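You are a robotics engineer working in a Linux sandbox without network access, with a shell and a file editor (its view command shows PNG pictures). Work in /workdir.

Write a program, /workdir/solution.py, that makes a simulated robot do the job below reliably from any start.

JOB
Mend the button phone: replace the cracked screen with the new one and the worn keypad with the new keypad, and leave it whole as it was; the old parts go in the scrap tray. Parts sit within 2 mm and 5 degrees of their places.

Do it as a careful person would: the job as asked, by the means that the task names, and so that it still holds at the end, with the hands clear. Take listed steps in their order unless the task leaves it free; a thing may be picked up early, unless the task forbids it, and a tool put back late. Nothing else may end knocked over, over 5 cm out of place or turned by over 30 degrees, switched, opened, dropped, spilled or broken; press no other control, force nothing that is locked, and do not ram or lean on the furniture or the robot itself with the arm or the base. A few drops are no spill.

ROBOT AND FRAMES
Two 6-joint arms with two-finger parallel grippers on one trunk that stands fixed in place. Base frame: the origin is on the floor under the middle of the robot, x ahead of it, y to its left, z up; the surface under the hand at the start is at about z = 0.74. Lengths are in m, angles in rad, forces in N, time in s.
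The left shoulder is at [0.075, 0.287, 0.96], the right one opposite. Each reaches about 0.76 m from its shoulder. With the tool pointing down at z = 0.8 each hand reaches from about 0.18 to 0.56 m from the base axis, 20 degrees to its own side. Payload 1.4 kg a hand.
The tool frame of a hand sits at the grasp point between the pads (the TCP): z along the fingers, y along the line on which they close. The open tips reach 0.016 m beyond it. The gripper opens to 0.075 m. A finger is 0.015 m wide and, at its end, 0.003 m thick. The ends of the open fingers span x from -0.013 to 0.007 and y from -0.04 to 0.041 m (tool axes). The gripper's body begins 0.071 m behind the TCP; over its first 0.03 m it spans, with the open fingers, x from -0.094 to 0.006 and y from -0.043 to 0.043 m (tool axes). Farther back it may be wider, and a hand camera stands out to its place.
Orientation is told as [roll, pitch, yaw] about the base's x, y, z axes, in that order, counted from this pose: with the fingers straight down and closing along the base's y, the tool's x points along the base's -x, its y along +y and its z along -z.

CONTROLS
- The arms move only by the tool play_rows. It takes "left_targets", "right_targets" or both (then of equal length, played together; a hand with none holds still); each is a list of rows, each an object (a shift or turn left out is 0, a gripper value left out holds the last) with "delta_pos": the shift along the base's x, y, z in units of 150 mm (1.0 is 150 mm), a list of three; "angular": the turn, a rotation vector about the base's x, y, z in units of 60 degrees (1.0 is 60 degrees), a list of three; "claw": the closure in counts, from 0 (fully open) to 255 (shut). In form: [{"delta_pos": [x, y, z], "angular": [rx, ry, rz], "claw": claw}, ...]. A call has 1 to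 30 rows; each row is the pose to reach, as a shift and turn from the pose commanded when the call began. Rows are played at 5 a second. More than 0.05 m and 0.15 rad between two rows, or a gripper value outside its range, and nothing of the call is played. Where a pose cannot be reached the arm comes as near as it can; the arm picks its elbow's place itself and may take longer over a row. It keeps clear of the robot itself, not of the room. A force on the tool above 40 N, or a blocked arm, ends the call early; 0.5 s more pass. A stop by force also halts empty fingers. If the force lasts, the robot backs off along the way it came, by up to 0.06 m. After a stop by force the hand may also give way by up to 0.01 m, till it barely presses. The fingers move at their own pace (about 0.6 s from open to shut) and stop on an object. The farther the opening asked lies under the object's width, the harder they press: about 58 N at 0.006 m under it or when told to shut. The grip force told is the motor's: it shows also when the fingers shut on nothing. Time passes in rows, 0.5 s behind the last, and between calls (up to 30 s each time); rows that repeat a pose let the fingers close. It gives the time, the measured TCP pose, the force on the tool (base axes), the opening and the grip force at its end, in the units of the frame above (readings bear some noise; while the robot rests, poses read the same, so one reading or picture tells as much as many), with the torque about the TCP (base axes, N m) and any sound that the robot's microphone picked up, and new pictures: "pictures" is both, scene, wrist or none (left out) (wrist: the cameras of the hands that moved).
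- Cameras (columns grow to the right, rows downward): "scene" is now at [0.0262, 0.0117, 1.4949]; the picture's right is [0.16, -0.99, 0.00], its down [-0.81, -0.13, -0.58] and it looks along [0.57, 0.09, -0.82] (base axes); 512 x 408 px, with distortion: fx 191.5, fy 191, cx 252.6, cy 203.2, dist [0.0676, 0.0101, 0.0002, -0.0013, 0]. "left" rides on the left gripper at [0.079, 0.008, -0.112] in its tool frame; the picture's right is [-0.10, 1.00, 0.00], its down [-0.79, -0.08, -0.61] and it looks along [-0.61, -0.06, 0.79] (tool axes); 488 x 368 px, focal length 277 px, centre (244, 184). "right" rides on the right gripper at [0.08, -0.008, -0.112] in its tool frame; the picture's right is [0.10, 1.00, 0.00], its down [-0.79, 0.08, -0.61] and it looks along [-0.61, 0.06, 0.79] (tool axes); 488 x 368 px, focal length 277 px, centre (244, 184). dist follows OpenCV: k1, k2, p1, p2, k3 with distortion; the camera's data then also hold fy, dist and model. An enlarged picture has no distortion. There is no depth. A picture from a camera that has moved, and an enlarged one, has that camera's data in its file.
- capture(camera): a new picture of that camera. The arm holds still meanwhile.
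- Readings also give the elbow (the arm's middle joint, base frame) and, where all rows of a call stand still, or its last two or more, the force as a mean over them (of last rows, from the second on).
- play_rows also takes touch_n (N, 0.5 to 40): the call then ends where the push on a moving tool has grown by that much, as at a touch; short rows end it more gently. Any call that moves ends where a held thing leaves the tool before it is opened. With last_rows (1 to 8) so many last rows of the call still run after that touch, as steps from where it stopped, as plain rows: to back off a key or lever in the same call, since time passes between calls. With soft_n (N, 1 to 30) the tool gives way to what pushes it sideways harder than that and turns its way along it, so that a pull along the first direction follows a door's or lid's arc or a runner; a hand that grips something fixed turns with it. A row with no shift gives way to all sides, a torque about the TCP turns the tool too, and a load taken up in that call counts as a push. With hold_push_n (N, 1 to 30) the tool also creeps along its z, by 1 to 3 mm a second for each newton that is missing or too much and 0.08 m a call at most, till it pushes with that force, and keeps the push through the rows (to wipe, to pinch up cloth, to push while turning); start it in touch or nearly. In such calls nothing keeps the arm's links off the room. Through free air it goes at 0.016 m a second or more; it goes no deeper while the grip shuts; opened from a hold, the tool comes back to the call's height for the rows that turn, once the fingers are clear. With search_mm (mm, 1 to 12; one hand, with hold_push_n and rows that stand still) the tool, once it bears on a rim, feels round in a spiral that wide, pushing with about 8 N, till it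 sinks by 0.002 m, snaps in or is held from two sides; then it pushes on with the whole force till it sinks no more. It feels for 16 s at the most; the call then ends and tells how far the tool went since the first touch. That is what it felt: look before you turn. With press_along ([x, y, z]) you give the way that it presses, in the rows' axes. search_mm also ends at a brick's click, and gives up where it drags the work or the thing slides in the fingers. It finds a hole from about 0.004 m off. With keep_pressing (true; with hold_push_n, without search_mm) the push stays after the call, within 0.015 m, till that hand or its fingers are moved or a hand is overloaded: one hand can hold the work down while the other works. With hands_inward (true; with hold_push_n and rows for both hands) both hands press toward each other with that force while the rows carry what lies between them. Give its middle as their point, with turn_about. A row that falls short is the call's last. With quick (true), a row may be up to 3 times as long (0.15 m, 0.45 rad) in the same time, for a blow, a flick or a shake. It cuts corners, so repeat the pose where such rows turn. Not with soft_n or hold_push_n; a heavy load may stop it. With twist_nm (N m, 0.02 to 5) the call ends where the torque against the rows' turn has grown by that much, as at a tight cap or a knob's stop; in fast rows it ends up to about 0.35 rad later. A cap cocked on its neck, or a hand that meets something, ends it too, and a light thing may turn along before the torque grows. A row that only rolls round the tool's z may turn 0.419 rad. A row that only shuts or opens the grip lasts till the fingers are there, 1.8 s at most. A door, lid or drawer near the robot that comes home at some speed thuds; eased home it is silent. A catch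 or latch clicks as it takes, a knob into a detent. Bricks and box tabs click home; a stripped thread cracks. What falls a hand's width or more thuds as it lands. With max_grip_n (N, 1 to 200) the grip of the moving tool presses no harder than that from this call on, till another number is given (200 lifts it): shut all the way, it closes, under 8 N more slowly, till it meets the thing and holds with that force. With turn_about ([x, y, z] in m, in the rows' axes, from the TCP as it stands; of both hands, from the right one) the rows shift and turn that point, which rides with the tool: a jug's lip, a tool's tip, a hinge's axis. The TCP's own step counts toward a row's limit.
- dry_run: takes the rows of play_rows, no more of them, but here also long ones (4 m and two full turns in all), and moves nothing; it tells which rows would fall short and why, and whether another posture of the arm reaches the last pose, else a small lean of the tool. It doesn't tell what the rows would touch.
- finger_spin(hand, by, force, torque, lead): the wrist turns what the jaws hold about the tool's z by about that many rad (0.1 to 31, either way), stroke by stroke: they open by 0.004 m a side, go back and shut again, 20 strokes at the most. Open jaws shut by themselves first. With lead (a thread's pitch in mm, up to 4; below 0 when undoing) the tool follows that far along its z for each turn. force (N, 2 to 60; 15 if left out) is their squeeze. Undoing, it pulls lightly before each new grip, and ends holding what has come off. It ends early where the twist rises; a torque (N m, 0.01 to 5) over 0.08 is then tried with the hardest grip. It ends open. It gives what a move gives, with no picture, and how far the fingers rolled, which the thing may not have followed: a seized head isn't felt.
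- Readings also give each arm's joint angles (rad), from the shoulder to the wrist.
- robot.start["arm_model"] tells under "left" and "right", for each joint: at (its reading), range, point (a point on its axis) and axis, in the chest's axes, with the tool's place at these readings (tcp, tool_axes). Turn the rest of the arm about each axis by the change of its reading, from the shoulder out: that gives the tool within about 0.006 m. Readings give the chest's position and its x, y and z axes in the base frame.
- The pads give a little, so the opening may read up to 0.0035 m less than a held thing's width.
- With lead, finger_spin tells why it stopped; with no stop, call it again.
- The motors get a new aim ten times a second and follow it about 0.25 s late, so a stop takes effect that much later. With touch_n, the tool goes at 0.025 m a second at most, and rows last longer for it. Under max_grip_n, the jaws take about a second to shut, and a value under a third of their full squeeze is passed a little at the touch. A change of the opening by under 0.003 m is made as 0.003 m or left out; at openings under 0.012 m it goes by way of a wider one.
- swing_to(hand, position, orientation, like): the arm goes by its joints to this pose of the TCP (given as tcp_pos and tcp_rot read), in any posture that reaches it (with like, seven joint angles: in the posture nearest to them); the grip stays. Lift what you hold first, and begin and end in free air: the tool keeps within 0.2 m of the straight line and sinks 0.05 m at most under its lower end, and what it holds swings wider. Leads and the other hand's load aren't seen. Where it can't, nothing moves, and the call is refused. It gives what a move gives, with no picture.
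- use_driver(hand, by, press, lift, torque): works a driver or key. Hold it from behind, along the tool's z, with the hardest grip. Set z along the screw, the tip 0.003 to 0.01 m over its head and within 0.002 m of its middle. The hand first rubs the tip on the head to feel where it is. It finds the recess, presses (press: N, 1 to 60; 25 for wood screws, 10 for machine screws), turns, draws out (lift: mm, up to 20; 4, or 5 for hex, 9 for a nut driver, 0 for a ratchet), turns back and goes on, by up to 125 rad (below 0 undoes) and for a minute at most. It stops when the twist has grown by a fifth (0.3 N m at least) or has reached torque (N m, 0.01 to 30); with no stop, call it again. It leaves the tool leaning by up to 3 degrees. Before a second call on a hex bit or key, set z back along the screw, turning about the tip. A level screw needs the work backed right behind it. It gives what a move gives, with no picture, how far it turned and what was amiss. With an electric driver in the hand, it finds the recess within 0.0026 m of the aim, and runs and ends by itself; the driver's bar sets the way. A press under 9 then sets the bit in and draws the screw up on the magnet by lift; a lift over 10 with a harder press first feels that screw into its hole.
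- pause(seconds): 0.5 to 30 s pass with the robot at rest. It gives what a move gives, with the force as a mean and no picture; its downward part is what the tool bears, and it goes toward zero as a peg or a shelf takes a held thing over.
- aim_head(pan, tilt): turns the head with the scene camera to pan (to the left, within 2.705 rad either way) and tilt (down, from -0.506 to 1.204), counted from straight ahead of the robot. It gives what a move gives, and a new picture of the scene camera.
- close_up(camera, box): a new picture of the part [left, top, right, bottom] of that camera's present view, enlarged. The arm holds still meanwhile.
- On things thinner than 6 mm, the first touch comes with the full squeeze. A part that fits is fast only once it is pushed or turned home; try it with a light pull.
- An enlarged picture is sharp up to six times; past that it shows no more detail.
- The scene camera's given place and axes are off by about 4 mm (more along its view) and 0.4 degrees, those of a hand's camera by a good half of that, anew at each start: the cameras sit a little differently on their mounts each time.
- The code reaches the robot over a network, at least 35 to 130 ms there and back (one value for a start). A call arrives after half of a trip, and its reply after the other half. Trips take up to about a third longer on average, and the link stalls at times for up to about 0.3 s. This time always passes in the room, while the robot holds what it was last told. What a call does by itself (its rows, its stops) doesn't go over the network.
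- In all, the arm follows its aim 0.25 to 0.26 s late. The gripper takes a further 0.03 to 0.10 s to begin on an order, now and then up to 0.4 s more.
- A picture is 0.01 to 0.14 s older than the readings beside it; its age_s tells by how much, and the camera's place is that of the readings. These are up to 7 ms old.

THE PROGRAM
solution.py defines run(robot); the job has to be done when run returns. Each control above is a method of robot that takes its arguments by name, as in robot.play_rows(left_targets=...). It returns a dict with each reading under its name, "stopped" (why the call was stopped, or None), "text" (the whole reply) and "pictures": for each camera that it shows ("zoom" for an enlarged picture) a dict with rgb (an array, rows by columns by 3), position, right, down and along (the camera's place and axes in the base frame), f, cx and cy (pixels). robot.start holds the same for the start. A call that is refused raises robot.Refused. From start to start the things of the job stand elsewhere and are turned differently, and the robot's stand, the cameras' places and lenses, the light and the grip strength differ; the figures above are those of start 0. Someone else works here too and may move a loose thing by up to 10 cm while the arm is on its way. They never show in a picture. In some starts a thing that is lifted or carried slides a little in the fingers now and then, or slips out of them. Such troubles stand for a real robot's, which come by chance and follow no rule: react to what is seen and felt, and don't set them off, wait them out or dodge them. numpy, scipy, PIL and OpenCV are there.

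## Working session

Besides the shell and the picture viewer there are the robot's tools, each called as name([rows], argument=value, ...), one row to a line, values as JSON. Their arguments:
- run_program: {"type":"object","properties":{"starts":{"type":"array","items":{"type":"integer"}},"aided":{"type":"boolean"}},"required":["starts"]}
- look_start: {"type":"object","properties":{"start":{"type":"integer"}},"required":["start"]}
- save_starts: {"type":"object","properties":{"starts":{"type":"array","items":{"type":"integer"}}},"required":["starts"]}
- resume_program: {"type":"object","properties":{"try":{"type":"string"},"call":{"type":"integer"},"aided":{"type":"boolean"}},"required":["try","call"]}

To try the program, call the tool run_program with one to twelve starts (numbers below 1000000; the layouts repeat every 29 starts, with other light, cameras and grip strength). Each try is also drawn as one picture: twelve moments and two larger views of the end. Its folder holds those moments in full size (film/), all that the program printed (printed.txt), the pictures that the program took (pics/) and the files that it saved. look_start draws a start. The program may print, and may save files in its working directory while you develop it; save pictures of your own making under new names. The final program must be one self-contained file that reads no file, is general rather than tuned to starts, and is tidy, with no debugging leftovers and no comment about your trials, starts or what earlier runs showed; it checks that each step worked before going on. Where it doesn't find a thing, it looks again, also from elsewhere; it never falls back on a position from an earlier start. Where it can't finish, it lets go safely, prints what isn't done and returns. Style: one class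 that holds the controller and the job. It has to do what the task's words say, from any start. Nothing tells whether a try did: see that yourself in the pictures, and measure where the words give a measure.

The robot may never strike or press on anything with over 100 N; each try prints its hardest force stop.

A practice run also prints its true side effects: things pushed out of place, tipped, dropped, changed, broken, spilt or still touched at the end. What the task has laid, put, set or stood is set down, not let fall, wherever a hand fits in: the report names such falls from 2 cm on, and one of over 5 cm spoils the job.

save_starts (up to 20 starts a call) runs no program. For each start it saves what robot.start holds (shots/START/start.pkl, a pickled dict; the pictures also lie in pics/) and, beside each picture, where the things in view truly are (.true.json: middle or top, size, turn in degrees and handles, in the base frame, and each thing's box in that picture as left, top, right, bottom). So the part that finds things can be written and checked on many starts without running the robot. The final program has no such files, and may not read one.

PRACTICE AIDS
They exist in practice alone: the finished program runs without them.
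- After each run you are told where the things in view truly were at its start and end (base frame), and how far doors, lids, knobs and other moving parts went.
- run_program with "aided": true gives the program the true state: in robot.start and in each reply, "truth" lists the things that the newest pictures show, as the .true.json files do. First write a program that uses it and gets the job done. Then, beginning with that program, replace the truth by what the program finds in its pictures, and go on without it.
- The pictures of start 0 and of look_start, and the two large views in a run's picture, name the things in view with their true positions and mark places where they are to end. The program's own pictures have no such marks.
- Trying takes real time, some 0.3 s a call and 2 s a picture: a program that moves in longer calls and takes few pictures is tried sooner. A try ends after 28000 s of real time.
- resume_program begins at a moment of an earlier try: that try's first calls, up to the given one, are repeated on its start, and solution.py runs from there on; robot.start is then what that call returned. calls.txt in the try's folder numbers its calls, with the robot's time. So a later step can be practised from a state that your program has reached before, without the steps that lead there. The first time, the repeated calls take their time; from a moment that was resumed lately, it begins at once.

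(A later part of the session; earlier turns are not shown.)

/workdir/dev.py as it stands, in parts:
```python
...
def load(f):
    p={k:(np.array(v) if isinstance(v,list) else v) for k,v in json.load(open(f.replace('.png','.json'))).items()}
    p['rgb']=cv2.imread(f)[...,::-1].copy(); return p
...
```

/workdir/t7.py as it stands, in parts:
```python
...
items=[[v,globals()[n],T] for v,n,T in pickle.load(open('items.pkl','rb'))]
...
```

```bash
cd /workdir && cat src/d_vision.py
```

```text
# ---------------------------------------------------------------- pictures

def make_view(picture):
    """A picture with its lens and the pose that the robot gives for its camera."""
    camera = np.eye(4)
    axes = np.column_stack([picture["right"], picture["down"], picture["along"]])
    camera[:3, :3] = Rotation.from_matrix(axes).as_matrix()
    camera[:3, 3] = 1000 * np.asarray(picture["position"])
    return SimpleNamespace(rgb=np.asarray(picture["rgb"], np.float32), camera=camera, f=picture["f"],
                           centre=np.array([picture["cx"], picture["cy"]]) - 0.5, fingers=[])


def project(view, points):
    """Pixels of points given in the camera's frame."""
    return view.f * points[..., :2] / np.maximum(points[..., 2:], 5.0) + view.centre


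def sample(image, pixels, mode=cv2.INTER_LINEAR):
    return cv2.remap(image, pixels.astype(np.float32), None, mode, borderMode=cv2.BORDER_REPLICATE)


def outline(block, step):
    """Points round a block's rounded rectangle, and the outward normals there."""
    half = np.array([block.long, block.wide]) / 2 - block.radius
    points, normals = [], []
    for k, (start, end) in enumerate(zip(CORNERS, np.roll(CORNERS, -1, 0))):
        count = int(np.ceil(length((end - start) * half) / step))
        for share in (np.arange(count) + 0.5) / max(count, 1):
            points.append((start + share * (end - start)) * half)
            normals.append(k * np.pi / 2)
        count = int(np.ceil(2 * block.radius / step)) if block.radius >= 1 else 0
        for share in (np.arange(count) + 0.5) / max(count, 1):
            points.append(end * half)
            normals.append((k + share) * np.pi / 2)
    normals = np.c_[np.cos(normals), np.sin(normals)]
    return np.array(points) + block.radius * normals + (block.x, block.y), normals


def polygon(block, z):
    half = np.array([block.long, block.wide]) / 2 - block.radius
    angles = (np.arange(4)[:, None] + np.linspace(0, 1, 7)) * np.pi / 2
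    arcs = block.radius * np.stack([np.cos(angles), np.sin(angles)], -1)
    flat = (np.roll(CORNERS, -1, 0)[:, None] * half + arcs).reshape(-1, 2) + (block.x, block.y)
    return np.c_[flat, np.full(len(flat), z)]


def fill(image, pixels, value):
    hull = cv2.convexHull(np.round(16 * np.clip(pixels, -8000, 8000)).astype(np.int32))
    cv2.fillConvexPoly(image, hull, value, shift=4)


def paint(view, scene):
    """Draws the (model, pose in the camera) pairs from the lowest up, as a map of face numbers.

    Gives the map, the faces' colours, and the number of each model's first face. A block has two faces, wall
    and top; face 0 is the bench and face 1 the fingers."""
    faces = np.zeros(view.rgb.shape[:2], np.float32)
    colours, firsts = [BENCH, FINGER], []
    for model, placed in scene:
        firsts.append(len(colours))
        for block in model:
            top = project(view, apply(placed, polygon(block, block.top)))
            if block.foot < block.top:
                foot = project(view, apply(placed, polygon(block, block.foot)))
                fill(faces, np.vstack([top, foot]), len(colours))
            fill(faces, top, len(colours) + 1)
            colours += [np.multiply(block.colour, WALL_SHADE), block.colour]
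    hidden = np.zeros(faces.shape, np.uint8)
    for piece in view.fingers:
        fill(hidden, project(view, piece), 1)
    faces[cv2.dilate(hidden, np.ones((9, 9), np.uint8)) > 0] = 1
    return faces, np.array(colours, float), firsts


def visible_edges(view, scene, index):
    """The edge points of one model of the scene that the camera should see.

    Gives the points, their outward normals in the picture and the change of colour along those normals."""
    model, placed = scene[index]
    faces, colours, firsts = paint(view, scene)
    points, tangents, owners = [], [], []
    for k, block in enumerate(model):
        if block.step:
            flat, normals = outline(block, block.step)
            for side, z in enumerate((block.foot, block.top)):
                if side or block.foot < block.top:
                    points.append(np.c_[flat, np.full(len(flat), z)])
                    tangents.append(np.c_[-normals[:, 1], normals[:, 0], np.zeros(len(flat))])
                    owners.append(np.full(len(flat), firsts[index] + 2 * k + side))
    points, tangents, owners = np.vstack(points), np.vstack(tangents), np.concatenate(owners)
    pixels = project(view, apply(placed, points))
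    along = project(view, apply(placed, points + 0.1 * tangents)) - pixels
    normals = np.c_[-along[:, 1], along[:, 0]] / (np.linalg.norm(along, axis=1, keepdims=True) + 1e-9)
    inner, outer = sample(faces, np.stack([pixels - 1.5 * normals, pixels + 1.5 * normals]),
                          cv2.INTER_NEAREST).astype(int)
    change = colours[outer] - colours[inner]
    contrast = np.linalg.norm(change, axis=1)
    keep = (inner == owners) & (outer != 1) & (outer // 2 != owners // 2) & (contrast > 25)
    keep &= np.all((pixels > 4) & (pixels < np.array(faces.shape[::-1]) - 5), axis=1)
    return SimpleNamespace(points=points[keep], normals=normals[keep], change=change[keep] / contrast[keep, None],
                           owners=owners[keep] - firsts[index])


def match_edges(view, edges, placed, reach):
    """Looks along each normal, up to reach pixels, for the expected change of colour."""
    pixels = project(view, apply(placed, edges.points))
    offsets = np.arange(-reach - 1.5, reach + 1.6, 0.5)
    smooth = cv2.GaussianBlur(view.rgb, (0, 0), 0.7 if reach < 8 else 1.2)
    profiles = sample(smooth, pixels[:, None] + offsets[:, None] * edges.normals[:, None], cv2.INTER_CUBIC)
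    levels = np.einsum("nkc,nc->nk", profiles, edges.change)
    slopes = levels[:, 4:] - levels[:, :-4]
    middle, before, after = slopes[:, 1:-1], slopes[:, :-2], slopes[:, 2:]
    offsets = offsets[3:-3]
    strength = middle / (profiles[:, 3:-3].mean(axis=2) + 25)
    peaks = (middle >= before) & (middle >= after) & (strength > 0.07)
    merit = np.where(peaks, np.sqrt(np.abs(strength)) * np.exp(-0.5 * (offsets / reach) ** 2), 0)
    best = np.arange(len(pixels)), merit.argmax(axis=1)
    bend = np.minimum(before[best] - 2 * middle[best] + after[best], -1e-6)
    found = offsets[best[1]] + 0.25 * np.clip((before[best] - after[best]) / bend, -1, 1)
    return pixels + found[:, None] * edges.normals, merit[best] > 0


def adjust(view, edges, placed, prior, stiffness, reach):
    """Robust least squares of a pose on the matched edges, held toward a prior pose.

    Gives the pose and which edge points agree with it."""
    targets, valid = match_edges(view, edges, placed, reach)
    for scale in np.geomspace(max(reach, 2), max(reach / 4, 1.2), 6):
        points = apply(placed, edges.points)
        misses = np.sum((targets - project(view, points)) * edges.normals, axis=1)
        weights = valid * np.clip(1 - (misses / scale) ** 2, 0, 1) ** 2 / (1 + reach / 4) ** 2
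        depth = points[:, 2:]
        slope = view.f / depth * np.c_[edges.normals, -np.sum(edges.normals * points[:, :2] / depth, axis=1)]
        jacobian = np.c_[slope, np.cross(points - placed[:3, 3], slope)]
        step = np.linalg.solve(jacobian.T @ (weights[:, None] * jacobian) + stiffness,
                               jacobian.T @ (weights * misses) + stiffness @ difference(prior, placed))
        placed = moved(placed, step[:3], step[3:])
    return placed, valid & (np.abs(misses) < 1.2)


def firmness(shift, turn, axes=np.eye(3)):
    """The weight matrix of a prior with these spreads (mm, rad) along and about the given axes."""
    weights = np.zeros((6, 6))
    weights[:3, :3] = axes @ np.diag(np.ones(3) / np.square(shift)) @ axes.T
    weights[3:, 3:] = axes @ np.diag(np.ones(3) / np.square(turn)) @ axes.T
    return weights


def fit(view, scene, index, stiffness, reaches=(10, 5, 3, 2)):
    """Fits one model of the scene to the picture; gives its pose and the share of its edges that were found."""
    scene = list(scene)
    model, prior = scene[index]
    placed, score = prior, 0.0
    for reach in reaches:
        edges = visible_edges(view, scene, index)
        if len(edges.points) < 25:
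            return prior, 0.0
        placed, agree = adjust(view, edges, placed, prior, stiffness, reach)
        scene[index], score = (model, placed), float(agree.mean())
    return placed, score


def candidates(view, camera, model, centre, span, yaws, count, grain=1.5):
    """Likely level poses of a model within span of centre, by matching its top in a view from above."""
    top = max(block.top for block in model)
    radius = int(max(np.linalg.norm(polygon(block, 0), axis=1).max() for block in model) / grain) + 4
    axes = [c + grain * np.arange(-int(s / grain) - radius, int(s / grain) + radius + 1) for c, s in zip(centre, span)]
    x, y = np.meshgrid(*axes)
    ground = np.stack([x, y, np.full(x.shape, centre[2] + top)], -1)
    blur = max(0.4 * grain * view.f / length(camera[:3, 3] - centre), 0.3)
    above = sample(cv2.GaussianBlur(view.rgb, (0, 0), blur), project(view, apply(inverse(camera), ground)))
    above = shade_free(above)
    scores = []
    for yaw in yaws:
        pattern = np.full((2 * radius + 1, 2 * radius + 1, 3), BENCH, np.float32)
        mask = np.zeros(pattern.shape[:2], np.uint8)
        for block in model:
            corners = apply(pose(yaw=yaw), polygon(block, 0))[:, :2] / grain + radius
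            fill(pattern, corners, block.colour)
            fill(mask, corners, 1)
        scores.append(cv2.matchTemplate(above, shade_free(pattern), cv2.TM_CCOEFF_NORMED, mask=mask))
    scores = np.nan_to_num(np.array(scores), nan=-1, posinf=-1, neginf=-1)
    found = []
    for _ in range(count):
        k, row, column = np.unravel_index(scores.argmax(), scores.shape)
        found.append((pose(axes[0][column + radius], axes[1][row + radius], centre[2], yaws[k]), scores.max()))
        alike = np.cos(np.asarray(yaws) - yaws[k]) > 0.8
        scores[alike, max(row - 4, 0):row + 5, max(column - 4, 0):column + 5] = -1
    return found


def shade_free(rgb):
    """Brightness and two hues on a log scale, with the hues stressed, so that shadows count for little."""
    red, green, blue = cv2.split(np.log(cv2.GaussianBlur(rgb, (0, 0), 0.8) + 20))
    return cv2.merge([(red + green + blue) / 3, 1.5 * (red - green), 1.5 * (blue - (red + green) / 2)])


def finger_pieces(width):
    """The fingers at this opening as convex pieces in the tool's frame, the two tips first."""
    pieces = []
    for pair in zip(FINGER_SECTIONS, FINGER_SECTIONS[1:]):
        for side in (1, -1):
            pieces.append(np.array([(x, side * (width / 2 + y), z) for z, back, front, inner, outer in pair
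                                    for x in (back, front) for y in (inner, outer)]))
    return pieces


def finger_edges(view, tool, width):
    """Points on the outline of the fingertips, as seen with the tool at this pose in the camera."""
    points, normals = [], []
    for piece in finger_pieces(width)[:2]:
        pixels = project(view, apply(tool, piece))
        hull = cv2.convexHull(pixels.astype(np.float32), returnPoints=False).ravel()
        for a, b in zip(hull, np.roll(hull, -1)):
            if max(piece[a, 2], piece[b, 2]) > 0:
                along = (pixels[b] - pixels[a]) / length(pixels[b] - pixels[a])
                for share in np.linspace(0.2, 0.8, 12):
                    points.append(piece[a] + share * (piece[b] - piece[a]))
                    normals.append((along[1], -along[0]))
    change = np.subtract(BENCH, FINGER) / length(np.subtract(BENCH, FINGER))
    return SimpleNamespace(points=np.array(points), normals=np.array(normals), change=np.tile(change, (len(points), 1)))


def slide_search(view, scene, index, reach):
    """Slides a model across the picture, up to reach pixels, to where its edges answer best."""
    placed = scene[index][1]
    edges = visible_edges(view, scene, index)
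    if len(edges.points) < 25:
        return placed, 0.0
    some = slice(None, None, len(edges.points) // 300 + 1)
    pixels, normals = project(view, apply(placed, edges.points[some]))[:, None], edges.normals[some, None]
    steps = np.arange(-reach, reach + 1, 2.0)
    shifts = np.stack(np.meshgrid(steps, steps), -1).reshape(-1, 2)
    smooth = cv2.GaussianBlur(view.rgb, (0, 0), 1.2)
    inner, outer = sample(smooth, pixels + shifts - 2 * normals), sample(smooth, pixels + shifts + 2 * normals)
    answers = np.einsum("nkc,nc->nk", outer - inner, edges.change[some]) / ((outer + inner)[..., 1] / 2 + 25)
    answers = np.tanh(np.maximum(answers, -0.05) / 0.5).mean(axis=0)
    shift = shifts[answers.argmax()] * np.median(apply(placed, edges.points)[:, 2]) / view.f
    return moved(placed, (*shift, 0)), float(answers.max())


def track(view, scene, index, shift, turn, good):
    """Fits a model that may lie off its pose by about shift (mm) and turn (rad), searching wider until it is good."""
    model, prior = scene[index]
    stiffness = firmness(shift, turn)
    reach = int(np.clip(2 * shift * view.f / prior[2, 3], 8, 44))

    def scene_with(placed):
        return scene[:index] + [(model, placed)] + scene[index + 1:]

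    def refined(placed):
        return fit(view, scene_with(placed), index, stiffness, (6, 4, 3, 2))

    best = refined(slide_search(view, scene, index, reach)[0])
    if best[1] < good:
        ray = prior[:3, 3] / length(prior[:3, 3])
        guesses = [moved(prior, 1.5 * shift * depth * ray) @ pose(yaw=turn * yaw, pitch=1.2 * turn * pitch)
                   for depth in (-1, 0, 1) for yaw in (-1, 0, 1) for pitch in (-1, 0, 1)]
        slid = sorted((slide_search(view, scene_with(guess), index, reach) for guess in guesses), key=lambda s: -s[1])
        best = max([best, refined(prior)] + [refined(placed) for placed, _ in slid[:3]], key=lambda f: f[1])
    return best
```

```bash
cd /workdir && cat core1.py && cat pm2.py && cat P2.json
```

```text
import pickle
np.set_printoptions(precision=2,suppress=True,linewidth=200)
DOWN=np.diag([-1.,1,-1,1])
DEAD=np.array([3.,12.,6.,2.5,4.5,4.])/1000
def dd(a,b):
    d=difference(a,b); d[3:]=np.degrees(d[3:]); return d
def grip(frame,lean): return frame@pose(pitch=-lean)@DOWN@pose(-5,0,-16)
class C:
    def __init__(s,robot):
        s.robot=robot; s.r=robot.start; s.log=[]; s.H={}
        for n in ('left','right'):
            h=SimpleNamespace(name=n,chain=make_chain(s.r,n),fix=np.zeros(6))
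            h.cmd=s.read(h); h.lens=make_view(s.r['pictures'][n]); h.mount=inverse(h.lens.camera)@h.cmd; s.H[n]=h
        s.T={}; s.truth(s.r)
    def truth(s,r):
        for t in r.get('truth') or []: s.T[t['name']]=t
    def read(s,h): return pose(*np.array(s.r[h.name+'_tcp_pos'])*1000,*s.r[h.name+'_tcp_rot'][::-1])@DOWN
    def q(s,h): return solve_joints(h.chain,s.read(h),np.delete(s.r[h.name+'_joint angles'],2))
    def tool(s,h): return moved(s.read(h),h.fix[:3],h.fix[3:])
    def width(s,h): return 1000*s.r[h.name+'_width']
    def state(s,h,tag=''):
        extra=[l for l in s.r['text'].split('\n') if not l.startswith(('left','right','chest','head','t:'))]
        print(tag,'t',s.r['t'],'tip',apply(s.tool(h),[5,0,16]),'lag',(h.cmd-s.read(h))[:3,3],'F',s.r[h.name+'_wrist_force'],'w',round(s.width(h),1),s.r[h.name+'_finger_force'],s.r['stopped'],extra)
    def play(s,h,poses,width=None,step=25,**k):
        path=[];a=h.cmd
        for g in poses:
            d=difference(g,a); n=int(max(length(d[:3])/step,length(d[3:])/.12))+1
            path+=[moved(a,d[:3]*(i+1)/n,d[3:]*(i+1)/n) for i in range(n)]; a=g
        for i in range(0,len(path),30):
            rows=[]
            for g in path[i:i+30]:
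                d=difference(g,h.cmd); rows.append(dict(delta_pos=list(d[:3]/150),angular=list(d[3:]/(np.pi/3))))
                if width is not None: rows[-1]['claw']=int(round(255*(1-width/75)))
            s.r=s.robot.play_rows(**{h.name+'_targets':rows},**k); h.cmd=g
            if s.r['stopped']: s.state(h,'STOP'); h.cmd=s.read(h); return
    def go(s,h,*goals,**k): s.play(h,[moved(g,-h.fix[:3],-h.fix[3:]) for g in goals],**k)
    def settle(s,h,goal,tol=.4,n=8):
        g=moved(goal,-h.fix[:3],-h.fix[3:]); W=np.array([1,1,1,30,30,30])
        for i in range(n):
            e=difference(g,s.read(h)); q=s.q(h); qc=solve_joints(h.chain,h.cmd,q); J=forward(h.chain,q)[1]

            if length(e[:3])<tol and length(e[3:])<.015: return
            dq=np.zeros(6); dq[2:]=np.linalg.lstsq(W[:,None]*J[:,2:],W*e,rcond=None)[0]
            if length((e-J@dq)[3:])>.012: dq=solve_joints(h.chain,g,q)-q
            want=np.sign(dq)*np.maximum(np.sign(dq)*(qc-q),.7*DEAD)
            qc=np.where(abs(dq)>.001,q+dq+want,qc)
            s.play(h,[forward(h.chain,qc)[0]]*2,step=8)
    def look(s,h,X=None,w=244):
        cam=s.tool(h)@inverse(h.mount); u,v=project(h.lens,apply(inverse(cam),X) if X is not None else apply(h.mount,[0,0,10])); hh=w*368//488
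        l=int(np.clip(u-w/2,0,488-w)); t=int(np.clip(v-hh/2,0,368-hh))
        r=s.robot.close_up(camera=h.name,box=[l,t,l+w,t+hh]); s.truth(r); v=make_view(r['pictures']['zoom'])
        v.fingers=[apply(h.mount,p) for p in finger_pieces(s.width(h))]; v.camera=cam; v.read=s.read(h); v.mount=h.mount; v.truth=r.get('truth'); v.width=s.width(h)
        s.log.append(v); return v
    def calib(s,h):
        v=s.look(h); M=h.mount
        for reach in (20,12,6,3,2): M,ok=adjust(v,finger_edges(v,M,s.width(h)),M,h.mount,firmness(2.5,.005),reach)
        print('mount',dd(M,h.mount),ok.mean()); h.mount=M
    def fixon(s,h,model,T,X,reaches=(6,4,3,2),w=305):
        v=s.look(h,X,w); Tc,sc=fit(v,[(model,inverse(v.camera)@T)],0,firmness(3,.03),reaches)
        tool=T@inverse(Tc)@h.mount; print('  fix',round(sc,2),dd(tool,s.tool(h))); h.fix=difference(tool,s.read(h)); v.camera=T@inverse(Tc)
    def save(s):
        for v in s.log: v.rgb=v.rgb.astype('u1')
        pickle.dump(s.log,open('log.pkl','wb'))
from ba import *
P.update(dict(dx0=-44.7,dxp=8.6,dyp=11.8,dd=5.,bl=108.,bw=44.,br=3.5,cx=65.3,cl=12.5,cw=33.5,cz=24.,px=0,shl=118.,shw=50.,sh0=0.,sht=8.,kz=9.,kbl=50.,kbw=41.,sz=5.,sbl=46.,sbw=41.,brz=28.3,bry=21.6,sdx=0,kdx=0,sdy=0,kdy=0))
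import os
if os.path.exists('P2.json'): P.update(json.load(open('P2.json')))
def holder(P):
    m=[block(0,0,P['pl'],P['pw'],P['pr'],0,P['pz'],(58,56,57),3)]
    for a in (-1,1):
        for b in (-1,1): m.append(block(a*P['scx'],b*P['scy'],P['scd'],P['scd'],P['scd']/2,P['scz'],P['scz'],(190,188,180),1.5))
    m+=[block(P['cx'],0,P['cl'],P['cw'],1,P['cz'],P['cz'],(120,122,125)),block(0,0,118,50,7.5,20,26,(45,44,44),0),block(-P['cx'],0,P['cl'],P['cw'],1,P['cz'],P['cz'],(120,122,125)),
        block(0,0,P['bl'],P['bw'],P['br'],26,26,(45,115,70))]
    m+=[block(P['dx0']+i*P['dxp'],j*P['dyp'],P['dd'],P['dd'],P['dd']/2,26,26,(205,165,65),2.5) for i in range(5) for j in (-1,0,1)]
    m+=[block(x,y,l,w,0,26,26,(50,48,46)) for x,y,l,w in ((8,0,3,20),(30,8,12,12),(24,-9,8,6),(36,-9,6,8))]
    for x,s in ((-52.1,1),(0.1,-1),(1.9,1),(50.1,-1)):
        for j in (-1,1): m+=[block(x+s*1.8,j*P['bry'],4.8,1.2,0,26,P['brz'],(30,30,30),0),block(x,j*(P['bry']-1.8),1.2,4.8,0,26,P['brz'],(30,30,30),0)]
    return m
def keypad(P,worn=False):
    base,key,top=((115,90,50),(165,130,65),[(150,85,55),(115,90,55),(110,110,50)]) if worn else ((135,135,132),(200,198,190),[(180,52,45),(58,58,60),(45,135,65)])
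    m=[block(0,0,P['kbl'],P['kbw'],P['kbr'],0,P['kb'],base)]
    for j in (-1,0,1): m.append(block(P['kx4'],j*P['kp'],P['kl4'],P['kw'],P['kr'],P['kb'],P['kz'],top[j+1]))
    for i in (3,2,1,0):
        for j in (-1,0,1): m.append(block(P['kx0']+i*P['kxp'],j*P['kp'],P['kl'],P['kw'],P['kr'],P['kb'],P['kz'],key))
    return m
def screen(P):
    z=P['sz']
    return [block(0,0,P['sbl'],P['sbw'],1,0,z,(195,190,180),1.5),block(0,0,P['sl'],P['sw'],0,z,z,(48,54,54),1.),block(-P['sl']/2+P['ol']/2,0,P['ol'],P['sw'],0,z,z,(190,125,40),1.)]
def shell(P):
    z=P['shz']
    return [block(0,0,P['shl'],P['shw'],P['shr'],P['sh0'],P['sht'],(48,85,145)),block(P['wkx'],0,P['wkl'],P['wkw'],0,z,z,(90,90,60)),block(P['wsx'],0,P['wsl'],P['wsw'],0,z,z,(70,75,60)),block(P['slx'],0,1.6,12,.8,z,z,(30,30,30))]
def put(m,x,y,z):
    for b in m: b.x+=x;b.y+=y;b.foot+=z;b.top+=z
    return m
def whole(P): return holder(P)+put(shell(P),0,0,26)
def both(P): return holder(P)+put(screen(P),26+P['sdx'],P['sdy'],26)+put(keypad(P,True),-26+P['kdx'],P['kdy'],26)
{"kp": 11.8, "kw": 11.055, "kl": 7.348, "kr": 1.997, "kx0": -18.296, "kxp": 8.097, "kx4": 15.759, "kl4": 12.252, "kb": 5.165, "kbr": 1.36, "sl": 42.835, "sw": 37.846, "ox": -19.205, "ol": 4.309, "shr": 7.083, "shz": 7.641, "wkx": -25.993, "wkl": 45.412, "wkw": 36.296, "wsx": 26.47, "wsl": 39.93, "wsw": 36.395, "slx": 51.767, "px": 0, "pl": 175.224, "pw": 83.393, "pr": 4.666, "pz": 5.822, "scx": 81, "scy": 35, "scd": 7.12, "scz": 6.538, "c1x": -66.761, "c1l": 8.918, "c2x": 66.223, "c2l": 12.0, "cw": 33.721, "cz": 23.67, "dx0": -44.376, "dxp": 8.6, "dyp": 11.8, "dd": 4.825, "bl": 108, "bw": 44, "br": 3.194, "cx": 65.548, "cl": 12.513, "shl": 117.844, "shw": 49.878, "sh0": -0.086, "sht": 7.006, "kz": 8.484, "kbl": 49.839, "kbw": 40.64, "sz": 5.365, "sbl":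 45.564, "sbw": 40.526, "brz": 28.3, "bry": 21.6, "sdx": -0.234, "kdx": -0.025, "sdy": -0.227, "kdy": 0.021}
```

```bash
cd /workdir && cat exp.py && cat dev.py && cat mont.py && ls runs && ls runs/007_start4 && ls shots/0 && python3 -c "
import json;print(json.dumps(json.load(open('shots/0/pics/000_scene.true.json')))[:3500])" ; ls shots/0/pics
```

```text
def run(robot):
    s=C(robot); h=s.H['right']; l=s.H['left']; c=np.array(s.T['front shell']['centre'])*1000; Ph=pose(c[0],c[1],740); lean=.18 if c[0]<500 else .62
    s.go(l,pose(280,330,980)@DOWN); s.go(h,grip(Ph@pose(0,0,70),lean))
    W=np.array([1,1,1,30,30,30]); data=[]
    def settle(g,comp,gain,rows,hold):
        errs=[]
        for i in range(9):
            e=difference(g,s.read(h)); q=s.q(h); qc=solve_joints(h.chain,h.cmd,q); J=forward(h.chain,q)[1]; errs.append(length(e[:3]))
            if length(e[:2])<.4 and abs(e[2])<.5 and length(e[3:])<.017: break
            dq=np.zeros(6); dq[2:]=np.linalg.lstsq(W[:,None]*J[:,2:],W*e,rcond=None)[0]; k=gain
            if length((e-J@dq)[3:])>.014: dq=solve_joints(h.chain,g,q)-q; k=1
            want=np.sign(dq)*np.maximum(np.sign(dq)*(qc-q),comp/1000)
            qn=np.where(abs(dq)>.001,q+k*dq+want,qc+k*dq)
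            s.play(h,[forward(h.chain,qc+(qn-qc)*(j+1)/rows)[0] for j in range(rows)]+[forward(h.chain,qn)[0]]*hold)
            data.append((q,qc,qn,s.q(h),rows,hold))
        return errs
    rng=np.random.default_rng(1)
    for comp,gain,rows,hold in (([2,9,4,1.7,3,3],1,1,1),([2,10,3,0,2,2],.7,2,1),([2,10,3,0,2,2],.7,4,3),([0,8,0,-9,-9,0],.8,2,1)):
        N=[];Dr=[]
        for t in range(9):
            g=grip(Ph@pose(*rng.uniform(-2,2,2),70+rng.uniform(-5,5)),lean)
            e=settle(g,np.array(comp),gain,rows,hold); T=s.read(h); s.r=robot.pause(seconds=1); N.append(len(e)-1); Dr.append(length(difference(s.read(h),T)[:3]))
            if t<2: print('   ',np.array(e).round(1))
        print(comp,gain,rows,hold,N,np.mean(N).round(1),np.array(Dr).round(1))
    pickle.dump(data,open('data.pkl','wb'))
import numpy as np, cv2, json, pickle, glob
def load(f):
    p={k:(np.array(v) if isinstance(v,list) else v) for k,v in json.load(open(f.replace('.png','.json'))).items()}
    p['rgb']=cv2.imread(f)[...,::-1].copy(); return p
def proj(p,X):
    d=X-p['position']; z=d@p['along']
    x=d@p['right']/z; y=d@p['down']/z
    if 'dist' in p:
        k=p['dist']; r=x*x+y*y; s=1+k[0]*r+k[1]*r*r; x=x*s;y=y*s
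    return np.stack([p['cx']+p['f']*x,p['cy']+p.get('fy',p['f'])*y],-1)
def grid(im,x0,x1,y0,y1,s,step=10):
    im=im.copy()
    for x in range(int(np.ceil(x0/step))*step,int(x1)+1,step):
        u=int((x-x0)*s); cv2.putText(im,str(x),(u-10,12),0,0.4,(255,255,0),1)
        for y in range(int(np.ceil(y0/step))*step,int(y1)+1,step):
            cv2.drawMarker(im,(u,int((y1-y)*s)),(255,0,255),cv2.MARKER_CROSS,6)
    for y in range(int(np.ceil(y0/step))*step,int(y1)+1,step):
        cv2.putText(im,str(y),(0,int((y1-y)*s)+4),0,0.4,(255,255,0),1)
    return im
import sys,cv2,numpy as np,os
out=sys.argv[1]; cols=int(sys.argv[2]); sc=float(sys.argv[3]); fs=sys.argv[4:]
ims=[]
for f in fs:
    i=cv2.imread(f); i=cv2.resize(i,None,fx=sc,fy=sc,interpolation=cv2.INTER_CUBIC if sc>=1 else cv2.INTER_AREA)
    cv2.putText(i,os.path.basename(f),(4,14),0,0.45,(0,255,255),1); ims.append(i)
H=max(i.shape[0] for i in ims);W=max(i.shape[1] for i in ims)
rows=(len(ims)+cols-1)//cols
m=np.zeros((rows*H,cols*W,3),np.uint8)
for k,i in enumerate(ims): m[k//cols*H:k//cols*H+i.shape[0],k%cols*W:k%cols*W+i.shape[1]]=i
cv2.imwrite(out,m)
002_start1
004_start7
005_start9
006_start0
006_start13
006_start27
007_start4
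008_start10
008_start5
009_start10
009_start5
calls.txt
film
film.png
log.pkl
pics
printed.txt
solution.py
pics
start.pkl
{"time_s": 0.0, "things": [{"name": "new screen", "centre": [0.49, -0.216, 0.756], "size": [0.041, 0.046, 0.005], "yaw": -124.0, "tilt": 0, "foot_top_z": [0.753, 0.758], "box": [314, 216, 327, 228]}, {"name": "new keypad", "centre": [0.421, -0.169, 0.757], "size": [0.041, 0.05, 0.009], "yaw": -124.0, "tilt": 0, "foot_top_z": [0.753, 0.762], "box": [302, 227, 317, 242]}, {"name": "front shell", "centre": [0.47, -0.03, 0.77], "size": [0.05, 0.118, 0.008], "yaw": -90.0, "tilt": 0, "foot_top_z": [0.766, 0.774], "box": [271, 206, 285, 231]}, {"name": "cracked screen", "centre": [0.496, -0.03, 0.769], "size": [0.041, 0.046, 0.005], "yaw": -90.0, "tilt": 0, "foot_top_z": [0.766, 0.771], "box": [274, 208, 283, 217]}, {"name": "worn keypad", "centre": [0.444, -0.03, 0.77], "size": [0.041, 0.05, 0.009], "yaw": -90.0, "tilt": 0, "foot_top_z": [0.766, 0.775], "box": [273, 217, 282, 228]}, {"name": "mend scrap", "top": [0.475, 0.17, 0.744], "size": [0.104, 0.144], "yaw": -90.0}, {"name": "small parts mat", "centre": [0.455, -0.193, 0.746], "size": [0.08, 0.16, 0.013], "yaw": -124.0, "tilt": 0, "foot_top_z": [0.74, 0.753], "box": [297, 213, 328, 248]}, {"name": "press plate", "centre": [0.445, -0.442, 0.756], "size": [0.172, 0.112, 0.032], "yaw": -90.0, "tilt": 0, "foot_top_z": [0.74, 0.772], "box": [353, 228, 406, 258]}, {"name": "thumb nut", "centre": [0.547, -0.37, 0.747], "size": [0.025, 0.025, 0.015], "yaw": 0.0, "tilt": 0, "foot_top_z": [0.74, 0.755]}, {"name": "scrap tray", "centre": [0.475, 0.17, 0.752], "size": [0.11, 0.15, 0.024], "yaw": -90.0, "tilt": 0, "foot_top_z": [0.74, 0.764], "box": [228, 221, 244, 229]}, {"name": "thumb nut", "centre": [0.547, -0.425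, 0.747], "size": [0.025, 0.025, 0.015], "yaw": 0.0, "tilt": 0, "foot_top_z": [0.74, 0.755]}, {"name": "thumb nut", "centre": [0.547, -0.48, 0.747], "size": [0.025, 0.025, 0.015], "yaw": 0.0, "tilt": 0, "foot_top_z": [0.74, 0.755], "box": [379, 217, 387, 223]}, {"name": "thumb nut", "centre": [0.547, -0.535, 0.747], "size": [0.025, 0.025, 0.015], "yaw": 0.0, "tilt": 0, "foot_top_z": [0.74, 0.755], "box": [393, 219, 401, 225]}]}
000_left.json
000_left.png
000_left.true.json
000_right.json
000_right.png
000_right.true.json
000_scene.json
000_scene.png
000_scene.true.json
```

View /workdir/start0/pics/000_scene.png

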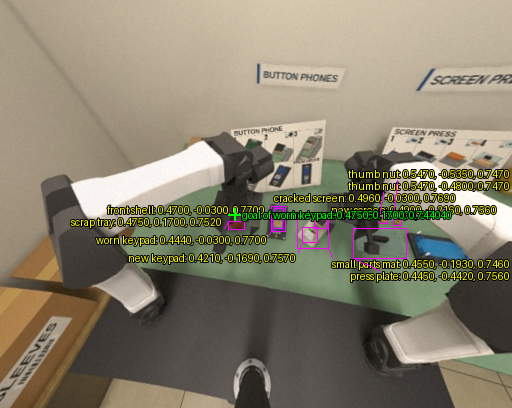

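```bash
cd /workdir && ls runs/007_start4/pics | grep png; cat runs/007_start4/printed.txt | head -70; sed -n '/^def run/,$p' runs/007_start4/solution.py; ls runs/004_start7/pics | grep png
```

```text
000_left.png
000_right.png
000_scene.png
003_zoom.png
006_zoom.png
007_zoom.png
014_zoom.png
024_zoom.png
034_zoom.png
037_zoom.png
043_zoom.png
046_zoom.png
055_zoom.png
057_zoom.png
059_zoom.png
062_zoom.png
064_zoom.png
067_zoom.png
068_zoom.png
069_zoom.png
071_zoom.png
082_zoom.png
093_zoom.png
105_zoom.png
107_zoom.png
122_zoom.png
131_zoom.png
135_zoom.png
145_zoom.png
156_zoom.png
166_zoom.png
169_zoom.png
183_zoom.png
192_zoom.png
195_zoom.png
197_zoom.png
199_zoom.png
202_zoom.png
204_zoom.png
205_zoom.png
206_zoom.png
mount [-1.15  1.12  2.31 -0.07 -0.03  0.11] 0.75
  fix 0.94 [-3.64  1.75  1.69 -1.64 -1.08 -0.59]
    settle [ 2.88  0.11 -7.27] [ 0.33 -0.09 -0.43] [-4.13 12.23 -8.94 -6.77 -4.57  3.84]
    settle [-0.12  0.41  0.63] [0.34 0.02 0.08] [ -5.19   9.86  -6.93  -8.13 -10.44   1.83]
    settle [-0.22 -0.49  0.33] [-0.07 -0.07 -0.06] [-4.47  9.35 -7.53  4.46 -6.06 -1.88]
    settle [ 0.38  0.81 -0.27] [ 0.14 -0.37 -0.05] [-2.88  8.13 -4.51 -1.45  4.06 -0.48]
    settle [-0.12  0.31  0.03] [ 0.03 -0.3   0.12] [-2.84  6.95  6.32 -4.01 -5.3   1.24]
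  fix 0.97 [ 0.22  0.29 -0.3   0.05 -0.13  0.07]
  err [ 0.34 -0.02 -0.34  0.01  0.17 -0.06]
    settle [ -0.34   0.02 -10.16] [-0.01 -0.17  0.05] [-2.84  6.95  6.32 -4.01 -5.3   1.24]
    settle [0.86 0.22 0.14] [-0.38  0.43  0.19] [-2.37  7.44  4.05 -3.98 -3.19 -0.91]
    settle [ 0.36 -0.18 -0.26] [-0.    0.06 -0.  ] [ 1.35 10.89 -7.68  3.66  2.76 -3.46]
    settle [-1.84 -1.08 -0.46] [-0.15  0.41 -0.02] [ 1.27  8.37 -1.53 -1.    5.11 -3.31]
    settle [0.16 1.02 0.94] [ 0.28 -0.02  0.02] [ 2.42  6.97  2.8   2.62  2.84 -2.44]
    settle [ 1.36 -0.28  0.54] [ 0.21 -0.24 -0.16] [-0.34  6.78 -6.27  0.99 -5.94 -2.32]
    settle [-0.74 -0.18 -1.36] [0.28 0.04 0.02] [ 0.55  6.58 -0.14 -3.74  4.59  2.12]
    settle [1.26 0.82 1.24] [ 0.5  -0.26 -0.19] [ 0.26  4.81  1.94 -5.14  3.26 -0.29]
  fix 0.96 [ 0.71 -1.65  0.    0.06  0.13 -0.25]
    settle [0.55 1.67 0.64] [ 0.43 -0.39  0.06] [-1.35  4.66 -6.86  0.82 -4.78  3.69]
    settle [0.55 0.67 0.44] [ 0.09 -0.37  0.09] [ -1.34   5.94 -11.08  -0.09  -7.52   2.73]
    settle [0.15 0.67 0.14] [-0.03 -0.36  0.08] [ -0.39   5.69 -11.25  -0.73  -8.35  -2.9 ]
    settle [-0.75 -0.43  0.14] [-0.53 -0.22  0.1 ] [  0.76   6.09 -12.09   3.11  -4.28  -2.67]
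    settle [-0.45 -1.13 -0.26] [-0.48 -0.22 -0.01] [ -1.29   6.37 -10.87   5.08  -5.2   -2.73]
    settle [-1.45  0.07 -1.16] [-0.25 -0.24  0.12] [ 0.66  4.36 -3.08 -0.33  5.04 -2.77]
    settle [ 1.05 -0.13  1.24] [-0.38 -0.57  0.11] [-0.08  4.7  -1.95  2.56 -2.31 -3.71]
    settle [ 1.15  0.37 -0.56] [-0.11 -0.76  0.02] [-0.45  3.88 -0.8  -6.58  2.75 -3.63]
  fix 0.96 [-0.13  0.61 -0.06 -0.06  0.07  0.17]
  err [-1.08  0.04  0.4   0.    0.71  0.02]
closed t 28.7 tip [ 464.53 -130.07  767.94] lag [-0.1  -0.22 -3.18] F [-0.4, 0.0, 0.7] w 48.8 39.7 None []
  fix 0.96 [-0.08  0.05 -0.1  -0.04 -0.13 -0.11]
pull t 29.7 tip [ 464.58 -130.22  768.14] lag [-0.2  -0.02  1.52] F [0.3, 0.4, -0.5] w 48.8 39.3 None []
pull t 30.6 tip [ 464.28 -130.32  768.34] lag [0.1  0.08 6.32] F [1.4, 0.3, -2.6] w 48.8 39.9 None []
pull t 31.6 tip [ 463.87 -130.52  768.54] lag [ 0.5   0.28 11.12] F [0.9, -0.6, -5.3] w 48.8 39.3 None []
pull t 32.5 tip [ 460.91 -131.43  773.2 ] lag [ 3.2   1.08 11.52] F [0.9, 0.2, -1.6] w 48.8 39.6 None ['heard: pop']
pull t 33.5 tip [ 460.74 -131.63  781.89] lag [3.4  1.28 7.82] F [-0.2, -0.4, -0.6] w 48.8 39.7 None []
{'name': 'front shell', 'centre': [0.466, -0.132, 0.783], 'size': [0.05, 0.118, 0.008], 'yaw': -90.0, 'tilt': 1, 'foot_top_z': [0.778, 0.788]}
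down t 37.1 tip [306.4  -77.27 750.51] lag [-1.44 -2.49 -3.5 ] F [-0.4, 0.3, 0.6] w 48.8 39.2 None []
down t 38.0 tip [306.65 -77.36 746.2 ] lag [-1.64 -2.39 -4.2 ] F [0.1, 0.3, -0.1] w 48.8 39.9 None []
down t 38.9 tip [306.55 -77.06 743.8 ] lag [-1.54 -2.69 -6.8 ] F [0.0, -0.3, 3.4] w 48.8 39.6 None []
down t 39.9 tip [306.53 -76.99 742.81] lag [ -1.54  -2.79 -10.8 ] F [-0.1, -0.3, 5.9] w 48.8 39.4 None []
down t 40.8 tip [306.73 -77.27 742.61] lag [ -1.74  -2.49 -15.6 ] F [0.0, -0.4, 8.7] w 48.8 40.0 None []
{'name': 'front shell', 'centre': [0.314, -0.078, 0.744], 'size': [0.05, 0.118, 0.008], 'yaw': -90.0, 'tilt': 0, 'foot_top_z': [0.74, 0.748]}
  fix 0.94 [-0.74 -0.67  0.03 -0.02 -0.26 -0.08]
    settle [ 30.91   2.19 -29.23] [-0.23  4.68  0.1 ] [ -17.07  110.3  -150.2   112.35  -28.1   -13.91]
    settle [3.41 0.39 2.37] [0.18 0.06 0.29] [ -20.11  118.54 -175.46  129.17  -32.12  -21.64]
    settle [0.01 5.19 1.57] [1.88 0.77 0.02] [ -19.74  115.87 -176.59  124.8   -24.63  -20.04]
    settle [0.01 1.39 0.97] [0.61 0.44 1.12] [ -17.88  114.94 -179.28  125.07  -32.12  -15.16]
    settle [0.01 0.19 0.57] [0.38 0.45 0.59] [ -19.55  114.99 -181.4   127.04  -40.09  -26.47]
    settle [0.21 0.09 0.57] [ 0.21  0.47 -0.11] [ -19.59  115.95 -185.56  131.63  -40.09  -25.13]
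    settle [-0.09 -0.51  0.47] [0.09 0.36 0.74] [ -18.74  114.21 -184.72  131.81  -38.65   -9.93]
    settle [-0.09 -0.61  0.37] [-0.03  0.36  0.73] [ -18.28  114.98 -187.79  136.04  -36.81  -22.65]
  fix 0.84 [-0.48  1.55 -0.14 -0.18 -0.04  0.3 ]
  err [-0.48  1.96 -0.41 -0.06 -0.3   0.04]
    settle [  0.48  -1.96 -10.39] [ 0.08  0.29 -0.04] [ -17.73  113.94 -187.33  136.41  -34.31  -27.06]
    settle [15.78  1.84 20.11] [-0.95  0.3  -0.34] [ -22.22  135.5  -128.59  120.44  -20.73  -26.71]
    settle [15.48  2.64 19.01] [ 0.38 -2.31 -0.3 ] [ -26.62  116.15 -183.43  154.74   11.82  -26.77]
    settle [-14.82   5.34 -43.19] [0.42 5.32 0.37] [ -18.56   96.25 -178.5   129.32  -28.06  -20.46]
    settle [10.48  1.14  1.51] [-0.72  2.07  0.28] [  -4.73  162.57 -122.38   96.64  -30.93   -8.71]
    settle [9.18 0.94 1.41] [ 0.12 -0.91  0.03] [  -8.85  177.43 -158.19  101.99  -27.33  -13.6 ]
    settle [8.08 1.44 1.41] [ 0.64 -1.81 -0.11] [ -12.18  173.   -159.91   74.72    4.3   -15.06]
    settle [6.98 0.84 1.41] [ 0.54 -1.74 -0.81] [ -12.86  169.28 -163.45  -21.04   15.76   -3.74]
  fix 0.97 [ 2.15 -1.6  -0.39 -0.05  0.51 -0.33]
    settle [ 4.23  5.73 -1.39] [0.14 3.79 0.94] [ -20.6    82.09 -148.29  109.76  -16.1   -12.31]
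    settle [-3.57  1.43 -9.59] [0.13 2.06 0.55] [ -20.07  119.6  -171.38  127.82  -32.48  -19.75]
    settle [0.33 1.73 0.21] [0.3  0.16 0.29] [ -19.19  123.68 -179.37  132.35  -38.64  -22.9 ]
    settle [-14.37  -1.97   4.91] [-0.94  3.33  0.02] [ -15.14  113.88 -179.31   64.2   -47.69  -17.45]
    settle [-28.27 -21.17 -43.59] [-4.37  9.05 -0.36] [ -13.89   92.58 -174.13  133.18  -38.88   -8.61]
    settle [29.33  8.83 -0.89] [ 1.22 -2.54  0.35] [ -21.22  156.73 -114.89  138.96   -0.9   -21.87]
    settle [26.23  8.03 -0.89] [ 1.29 -5.52 -0.07] [ -20.84  165.44 -141.42   58.94   11.74  -20.8 ]
    settle [24.83  6.93 -0.39] [ 0.91 -5.15 -0.09] [ -20.54  166.06 -160.75  -79.89   29.81    5.28]
def run(robot):
    s=C(robot)
    try: job(s)
    finally: s.save()
def job(s):
    h=s.H['right']; l=s.H['left']; c=np.array(s.T['front shell']['centre'])*1000; Ph=pose(c[0],c[1],740); lean=.1
    s.go(l,pose(280,300,950)@DOWN)
    s.go(h,grip(pose(300,-130,850),0)); s.calib(h)
    s.go(h,grip(Ph@pose(-35,0,80),lean))
    v=s.look(h,c,305); (T,_),=candidates(v,v.camera,shell(P),c-[0,0,4],(25,25),np.radians(np.arange(-6,7,2)),1,1)
    h.fix=difference(Ph@pose(z=26)@inverse(T)@s.tool(h),s.read(h)); s.fixon(h,whole(P),Ph,c,(14,10,5,3,2))
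    def servo(g,model,X,n=2):
        for i in range(n): s.settle(h,g); s.fixon(h,model,Ph,X)
        print('  err',dd(s.tool(h),g))
    s.go(h,grip(Ph@pose(-5,0,42),lean),width=60)
    servo(grip(Ph@pose(-5,0,38),lean),whole(P),c,1)
    servo(grip(Ph@pose(-5,0,27.5),lean),whole(P),c)
    s.play(h,[h.cmd]*3,width=0,max_grip_n=40); s.state(h,'closed'); s.fixon(h,whole(P),Ph,c)
    z0=s.read(h)[2,3]
    for i in range(16):
        s.play(h,[moved(h.cmd,(0,0,5))]*2); s.state(h,'pull')
        if s.read(h)[2,3]>z0+12: break
    s.look(h,c,305); print(s.T['front shell'])
    park=pose(310,-80,740)
    s.go(h,grip(Ph@pose(-5,0,50),lean),grip(park@pose(-5,0,50),lean),grip(park@pose(-5,0,12),lean)); s.look(h,None,305)
    for i in range(5): s.play(h,[moved(h.cmd,(0,0,-5))]*2); s.state(h,'down')
    s.play(h,[h.cmd]*3,width=70); s.go(h,grip(park@pose(-25,0,60),lean)); s.look(h,park[:3,3],305); print(s.T['front shell'])
    def views():
        for x,y,z,yaw,le in ((-45,0,70,0,0),(-10,0,50,0,-.3),(-25,0,48,0,.5),(0,-5,55,1.57,-.1),(0,-30,48,1.57,.6)):
            s.go(h,grip(Ph@pose(x,y,z,yaw),le),width=75); s.look(h,c-[0,0,10],305)
        s.look(h,c+[30,-10,-4],122); s.look(h,c+[-30,-10,-4],122)
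    views()
    hold=holder(P); hold[-1].step=0
    for name,x,dx in (('worn keypad',-26,-30),('cracked screen',26,30)):
        s.go(h,grip(Ph@pose(x-25,0,60),lean),width=52); s.fixon(h,hold,Ph,c,(12,8,5,3,2))
        servo(grip(Ph@pose(x-5,0,38),lean),hold,c,1)
        servo(grip(Ph@pose(x-5,0,27.2),lean),hold,c)
        s.play(h,[h.cmd]*3,width=0,max_grip_n=20); s.state(h,'closed'); s.fixon(h,hold,Ph,c)
        z0=s.read(h)[2,3]
        for i in range(12):
            s.play(h,[moved(h.cmd,(0,0,5))]*2); s.state(h,'pull')
            if s.read(h)[2,3]>z0+8: break
        s.look(h,None,183); print(s.T[name])
        park=pose(310+dx,-170,740)
        s.go(h,grip(Ph@pose(x-5,0,50),lean),grip(park@pose(-5,0,50),lean),grip(park@pose(-5,0,12),lean))
        for i in range(4): s.play(h,[moved(h.cmd,(0,0,-6))]*2); s.state(h,'down')
        s.play(h,[h.cmd]*3,width=60); s.go(h,grip(park@pose(-15,0,30),lean)); s.look(h,park[:3,3],183); print(s.T[name])
        s.go(h,grip(park@pose(-15,0,60),lean))
    views()
000_left.png
000_right.png
000_scene.png
001_zoom.png
002_zoom.png
003_zoom.png
004_zoom.png
005_zoom.png
007_right.png
008_zoom.png
011_right.png
012_zoom.png
015_right.png
016_zoom.png
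018_right.png
019_zoom.png
021_right.png
```

```bash
cd /workdir && python3 mont.py v/m.png 3 0.85 runs/007_start4/pics/{006,024,043,055,107,131,169,195,197}_zoom.png
```

```text
(no output)
```

View /workdir/v/m.png

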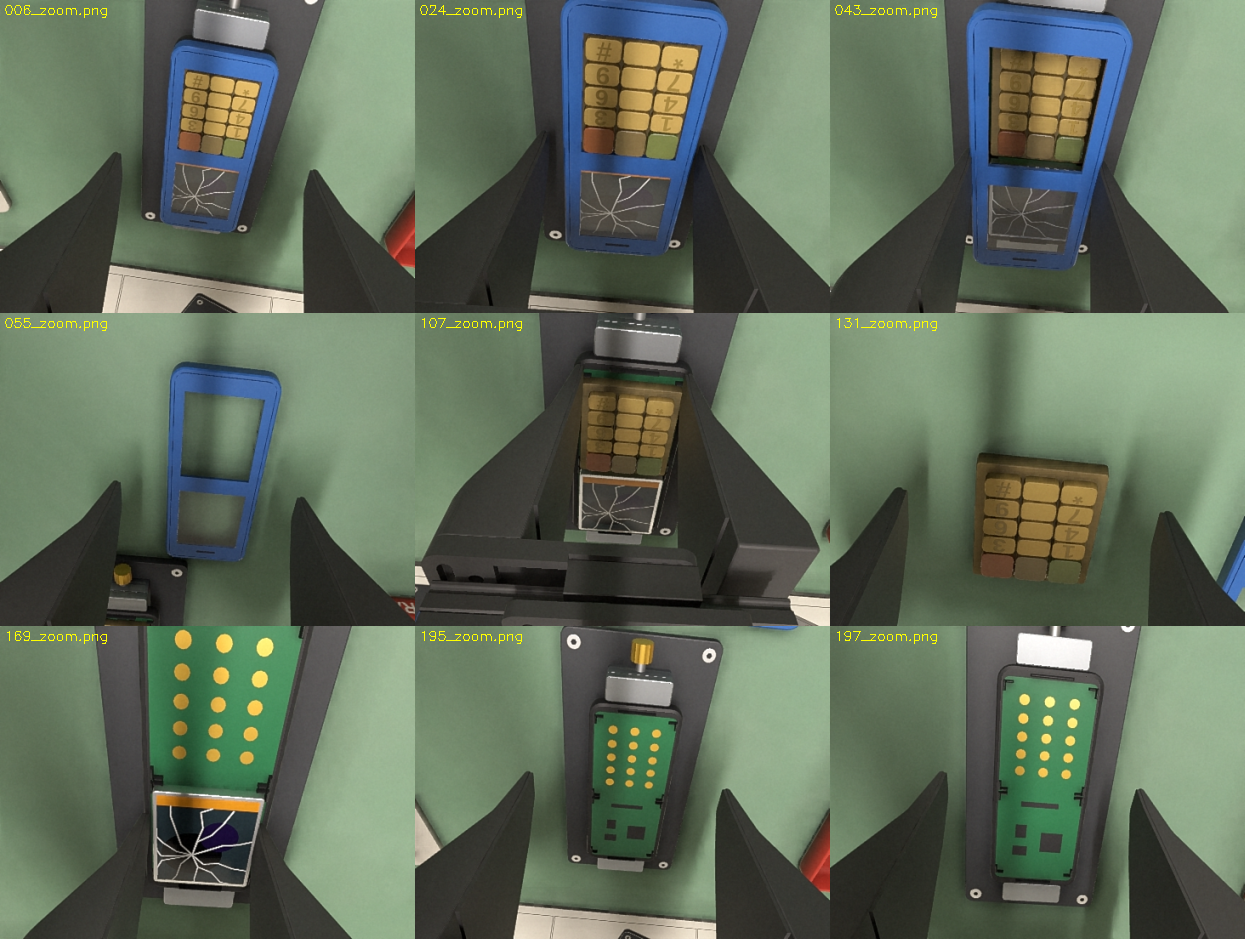

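```bash
cd /workdir && python3 mont.py v/m.png 3 0.8 runs/004_start7/pics/{001,002,003,004,005}_zoom.png runs/004_start7/pics/011_right.png; grep -n "close_up\|aim_head" runs/004_start7/solution.py; cat t7.py | head -40; python3 -c "
import pickle
s=pickle.load(open('shots/0/start.pkl','rb'));print(s['arm_model']['right']); print(s.keys()); print({k:v for k,v in s['pictures']['scene'].items() if k!='rgb'})"
```

```text
16:        r=robot.close_up(camera=cam,box=[int(u-w/2),int(v-h/2),int(u+w/2),int(v+h/2)])
18:    robot.close_up(camera='scene',box=[200,70,320,166])
19:    robot.close_up(camera='scene',box=[240,72,315,125])
20:    robot.close_up(camera='scene',box=[205,115,290,168])
from pm2 import *
import time
items=[[v,globals()[n],T] for v,n,T in pickle.load(open('items.pkl','rb'))]
for k in (2,4):
    v=items[k][0]; t=time.time(); items[k][2],sc=track(v,[(holder(P),inverse(v.camera)@pose(470,-130,740))],0,6,.04,.7); print(sc,time.time()-t,dd(pose(470,-130,740)@inverse(items[k][2])@v.mount,v.camera@v.mount))
P.update(dxp=8.6,dyp=11.8,bl=108,bw=44,scx=81,scy=35,shl=118,kp=11.8)
bundle(items[:5],P,'dx0 dd br cx cl cw cz pl pw pr pz scd scz'.split(),(3,2,2))
bundle([i for i in items if i[1] is whole],P,'shl shw sh0 sht shr shz wkx wkl wkw wsx wsl wsw slx'.split(),(3,2))
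bundle([i for i in items if i[1] in (both,keypad,screen)],P,'kw kl kr kx0 kxp kx4 kl4 kb kbr kz kbl kbw sl sw ol sz sbl sbw sdx sdy kdx kdy'.split(),(3,2))
json.dump(P,open('P2.json','w')); pickle.dump([(v,fn.__name__,T) for v,fn,T in items],open('items.pkl','wb'))
print([round(fit(v,[(fn(P),T)],0,firmness(3,.02),(2,))[1],2) for v,fn,T in items])
for h in ('left','right'):
    E=[]
    for s in range(29):
        st=pickle.load(open(f'shots/{s}/start.pkl','rb')); v=make_view(st['pictures'][h]); M=M0=inverse(v.camera)@toolpose(st,h)
        for reach in (14,8,4,2,2): M,ok=adjust(v,finger_edges(v,M,75),M,M0,firmness(2.5,.005),reach)
        E.append(np.r_[(inverse(M0)@M)[:3,3],ok.mean()])
    E=np.array(E); print(h,E.mean(0),E.std(0),E.min(0),E.max(0))
{'at': [0.25621, 0.1967, 0.0, 1.67063, 1.27706, 1.56224, 0.25552], 'range': [[-2.58309, 3.01942], [-1.53589, 2.05949], [0.0, 0.0], [0.03491, 3.05433], [-1.53589, 1.53589], [0.03491, 3.10669], [-2.05949, 2.05949]], 'point': [[0.06, -0.3, -0.0409], [0.0793, -0.2949, 0.0], [0.0793, -0.2949, 0.0], [0.1293, -0.2818, 0.2589], [0.3729, -0.218, 0.2447], [0.4109, -0.2081, 0.1706], [0.3725, -0.2178, 0.1354]], 'axis': [[0.0, 0.0, 1.0], [-0.2534, 0.9674, 0.0], [0.0, 0.0, 0.0], [-0.2534, 0.9674, 0.0], [-0.2534, 0.9674, 0.0], [-0.9674, -0.2534, 0.0027], [-0.0048, 0.0076, -1.0]], 'slides': [False, False, False, False, False, False, False], 'tcp': [0.3279, -0.2169, 0.0046], 'tool_axes': [[-1.0, -0.0008, 0.0048], [-0.0007, 1.0, 0.0076], [-0.0048, 0.0076, -1.0]]}
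dict_keys(['stopped', 'text', 't', 'left_tcp_pos', 'left_tcp_rot', 'left_wrist_force', 'left_ft_torque', 'left_width', 'left_finger_force', 'left_joint angles', 'left_elbow', 'right_tcp_pos', 'right_tcp_rot', 'right_wrist_force', 'right_ft_torque', 'right_width', 'right_finger_force', 'right_joint angles', 'right_elbow', 'chest position', 'chest axes', 'head pan, tilt', 'pictures', 'arm_model'])
{'position': array([0.0262, 0.0117, 1.4949]), 'right': array([ 0.159 , -0.9873,  0.    ]), 'down': array([-0.806 , -0.1298, -0.5776]), 'along': array([ 0.5702,  0.0918, -0.8163]), 'f': 191.5, 'cx': 252.6, 'cy': 203.2, 'fy': 191.0, 'dist': array([ 0.0676,  0.0101,  0.0002, -0.0013,  0.    ]), 'model': 'radial', 'age_s': 0.107}
```

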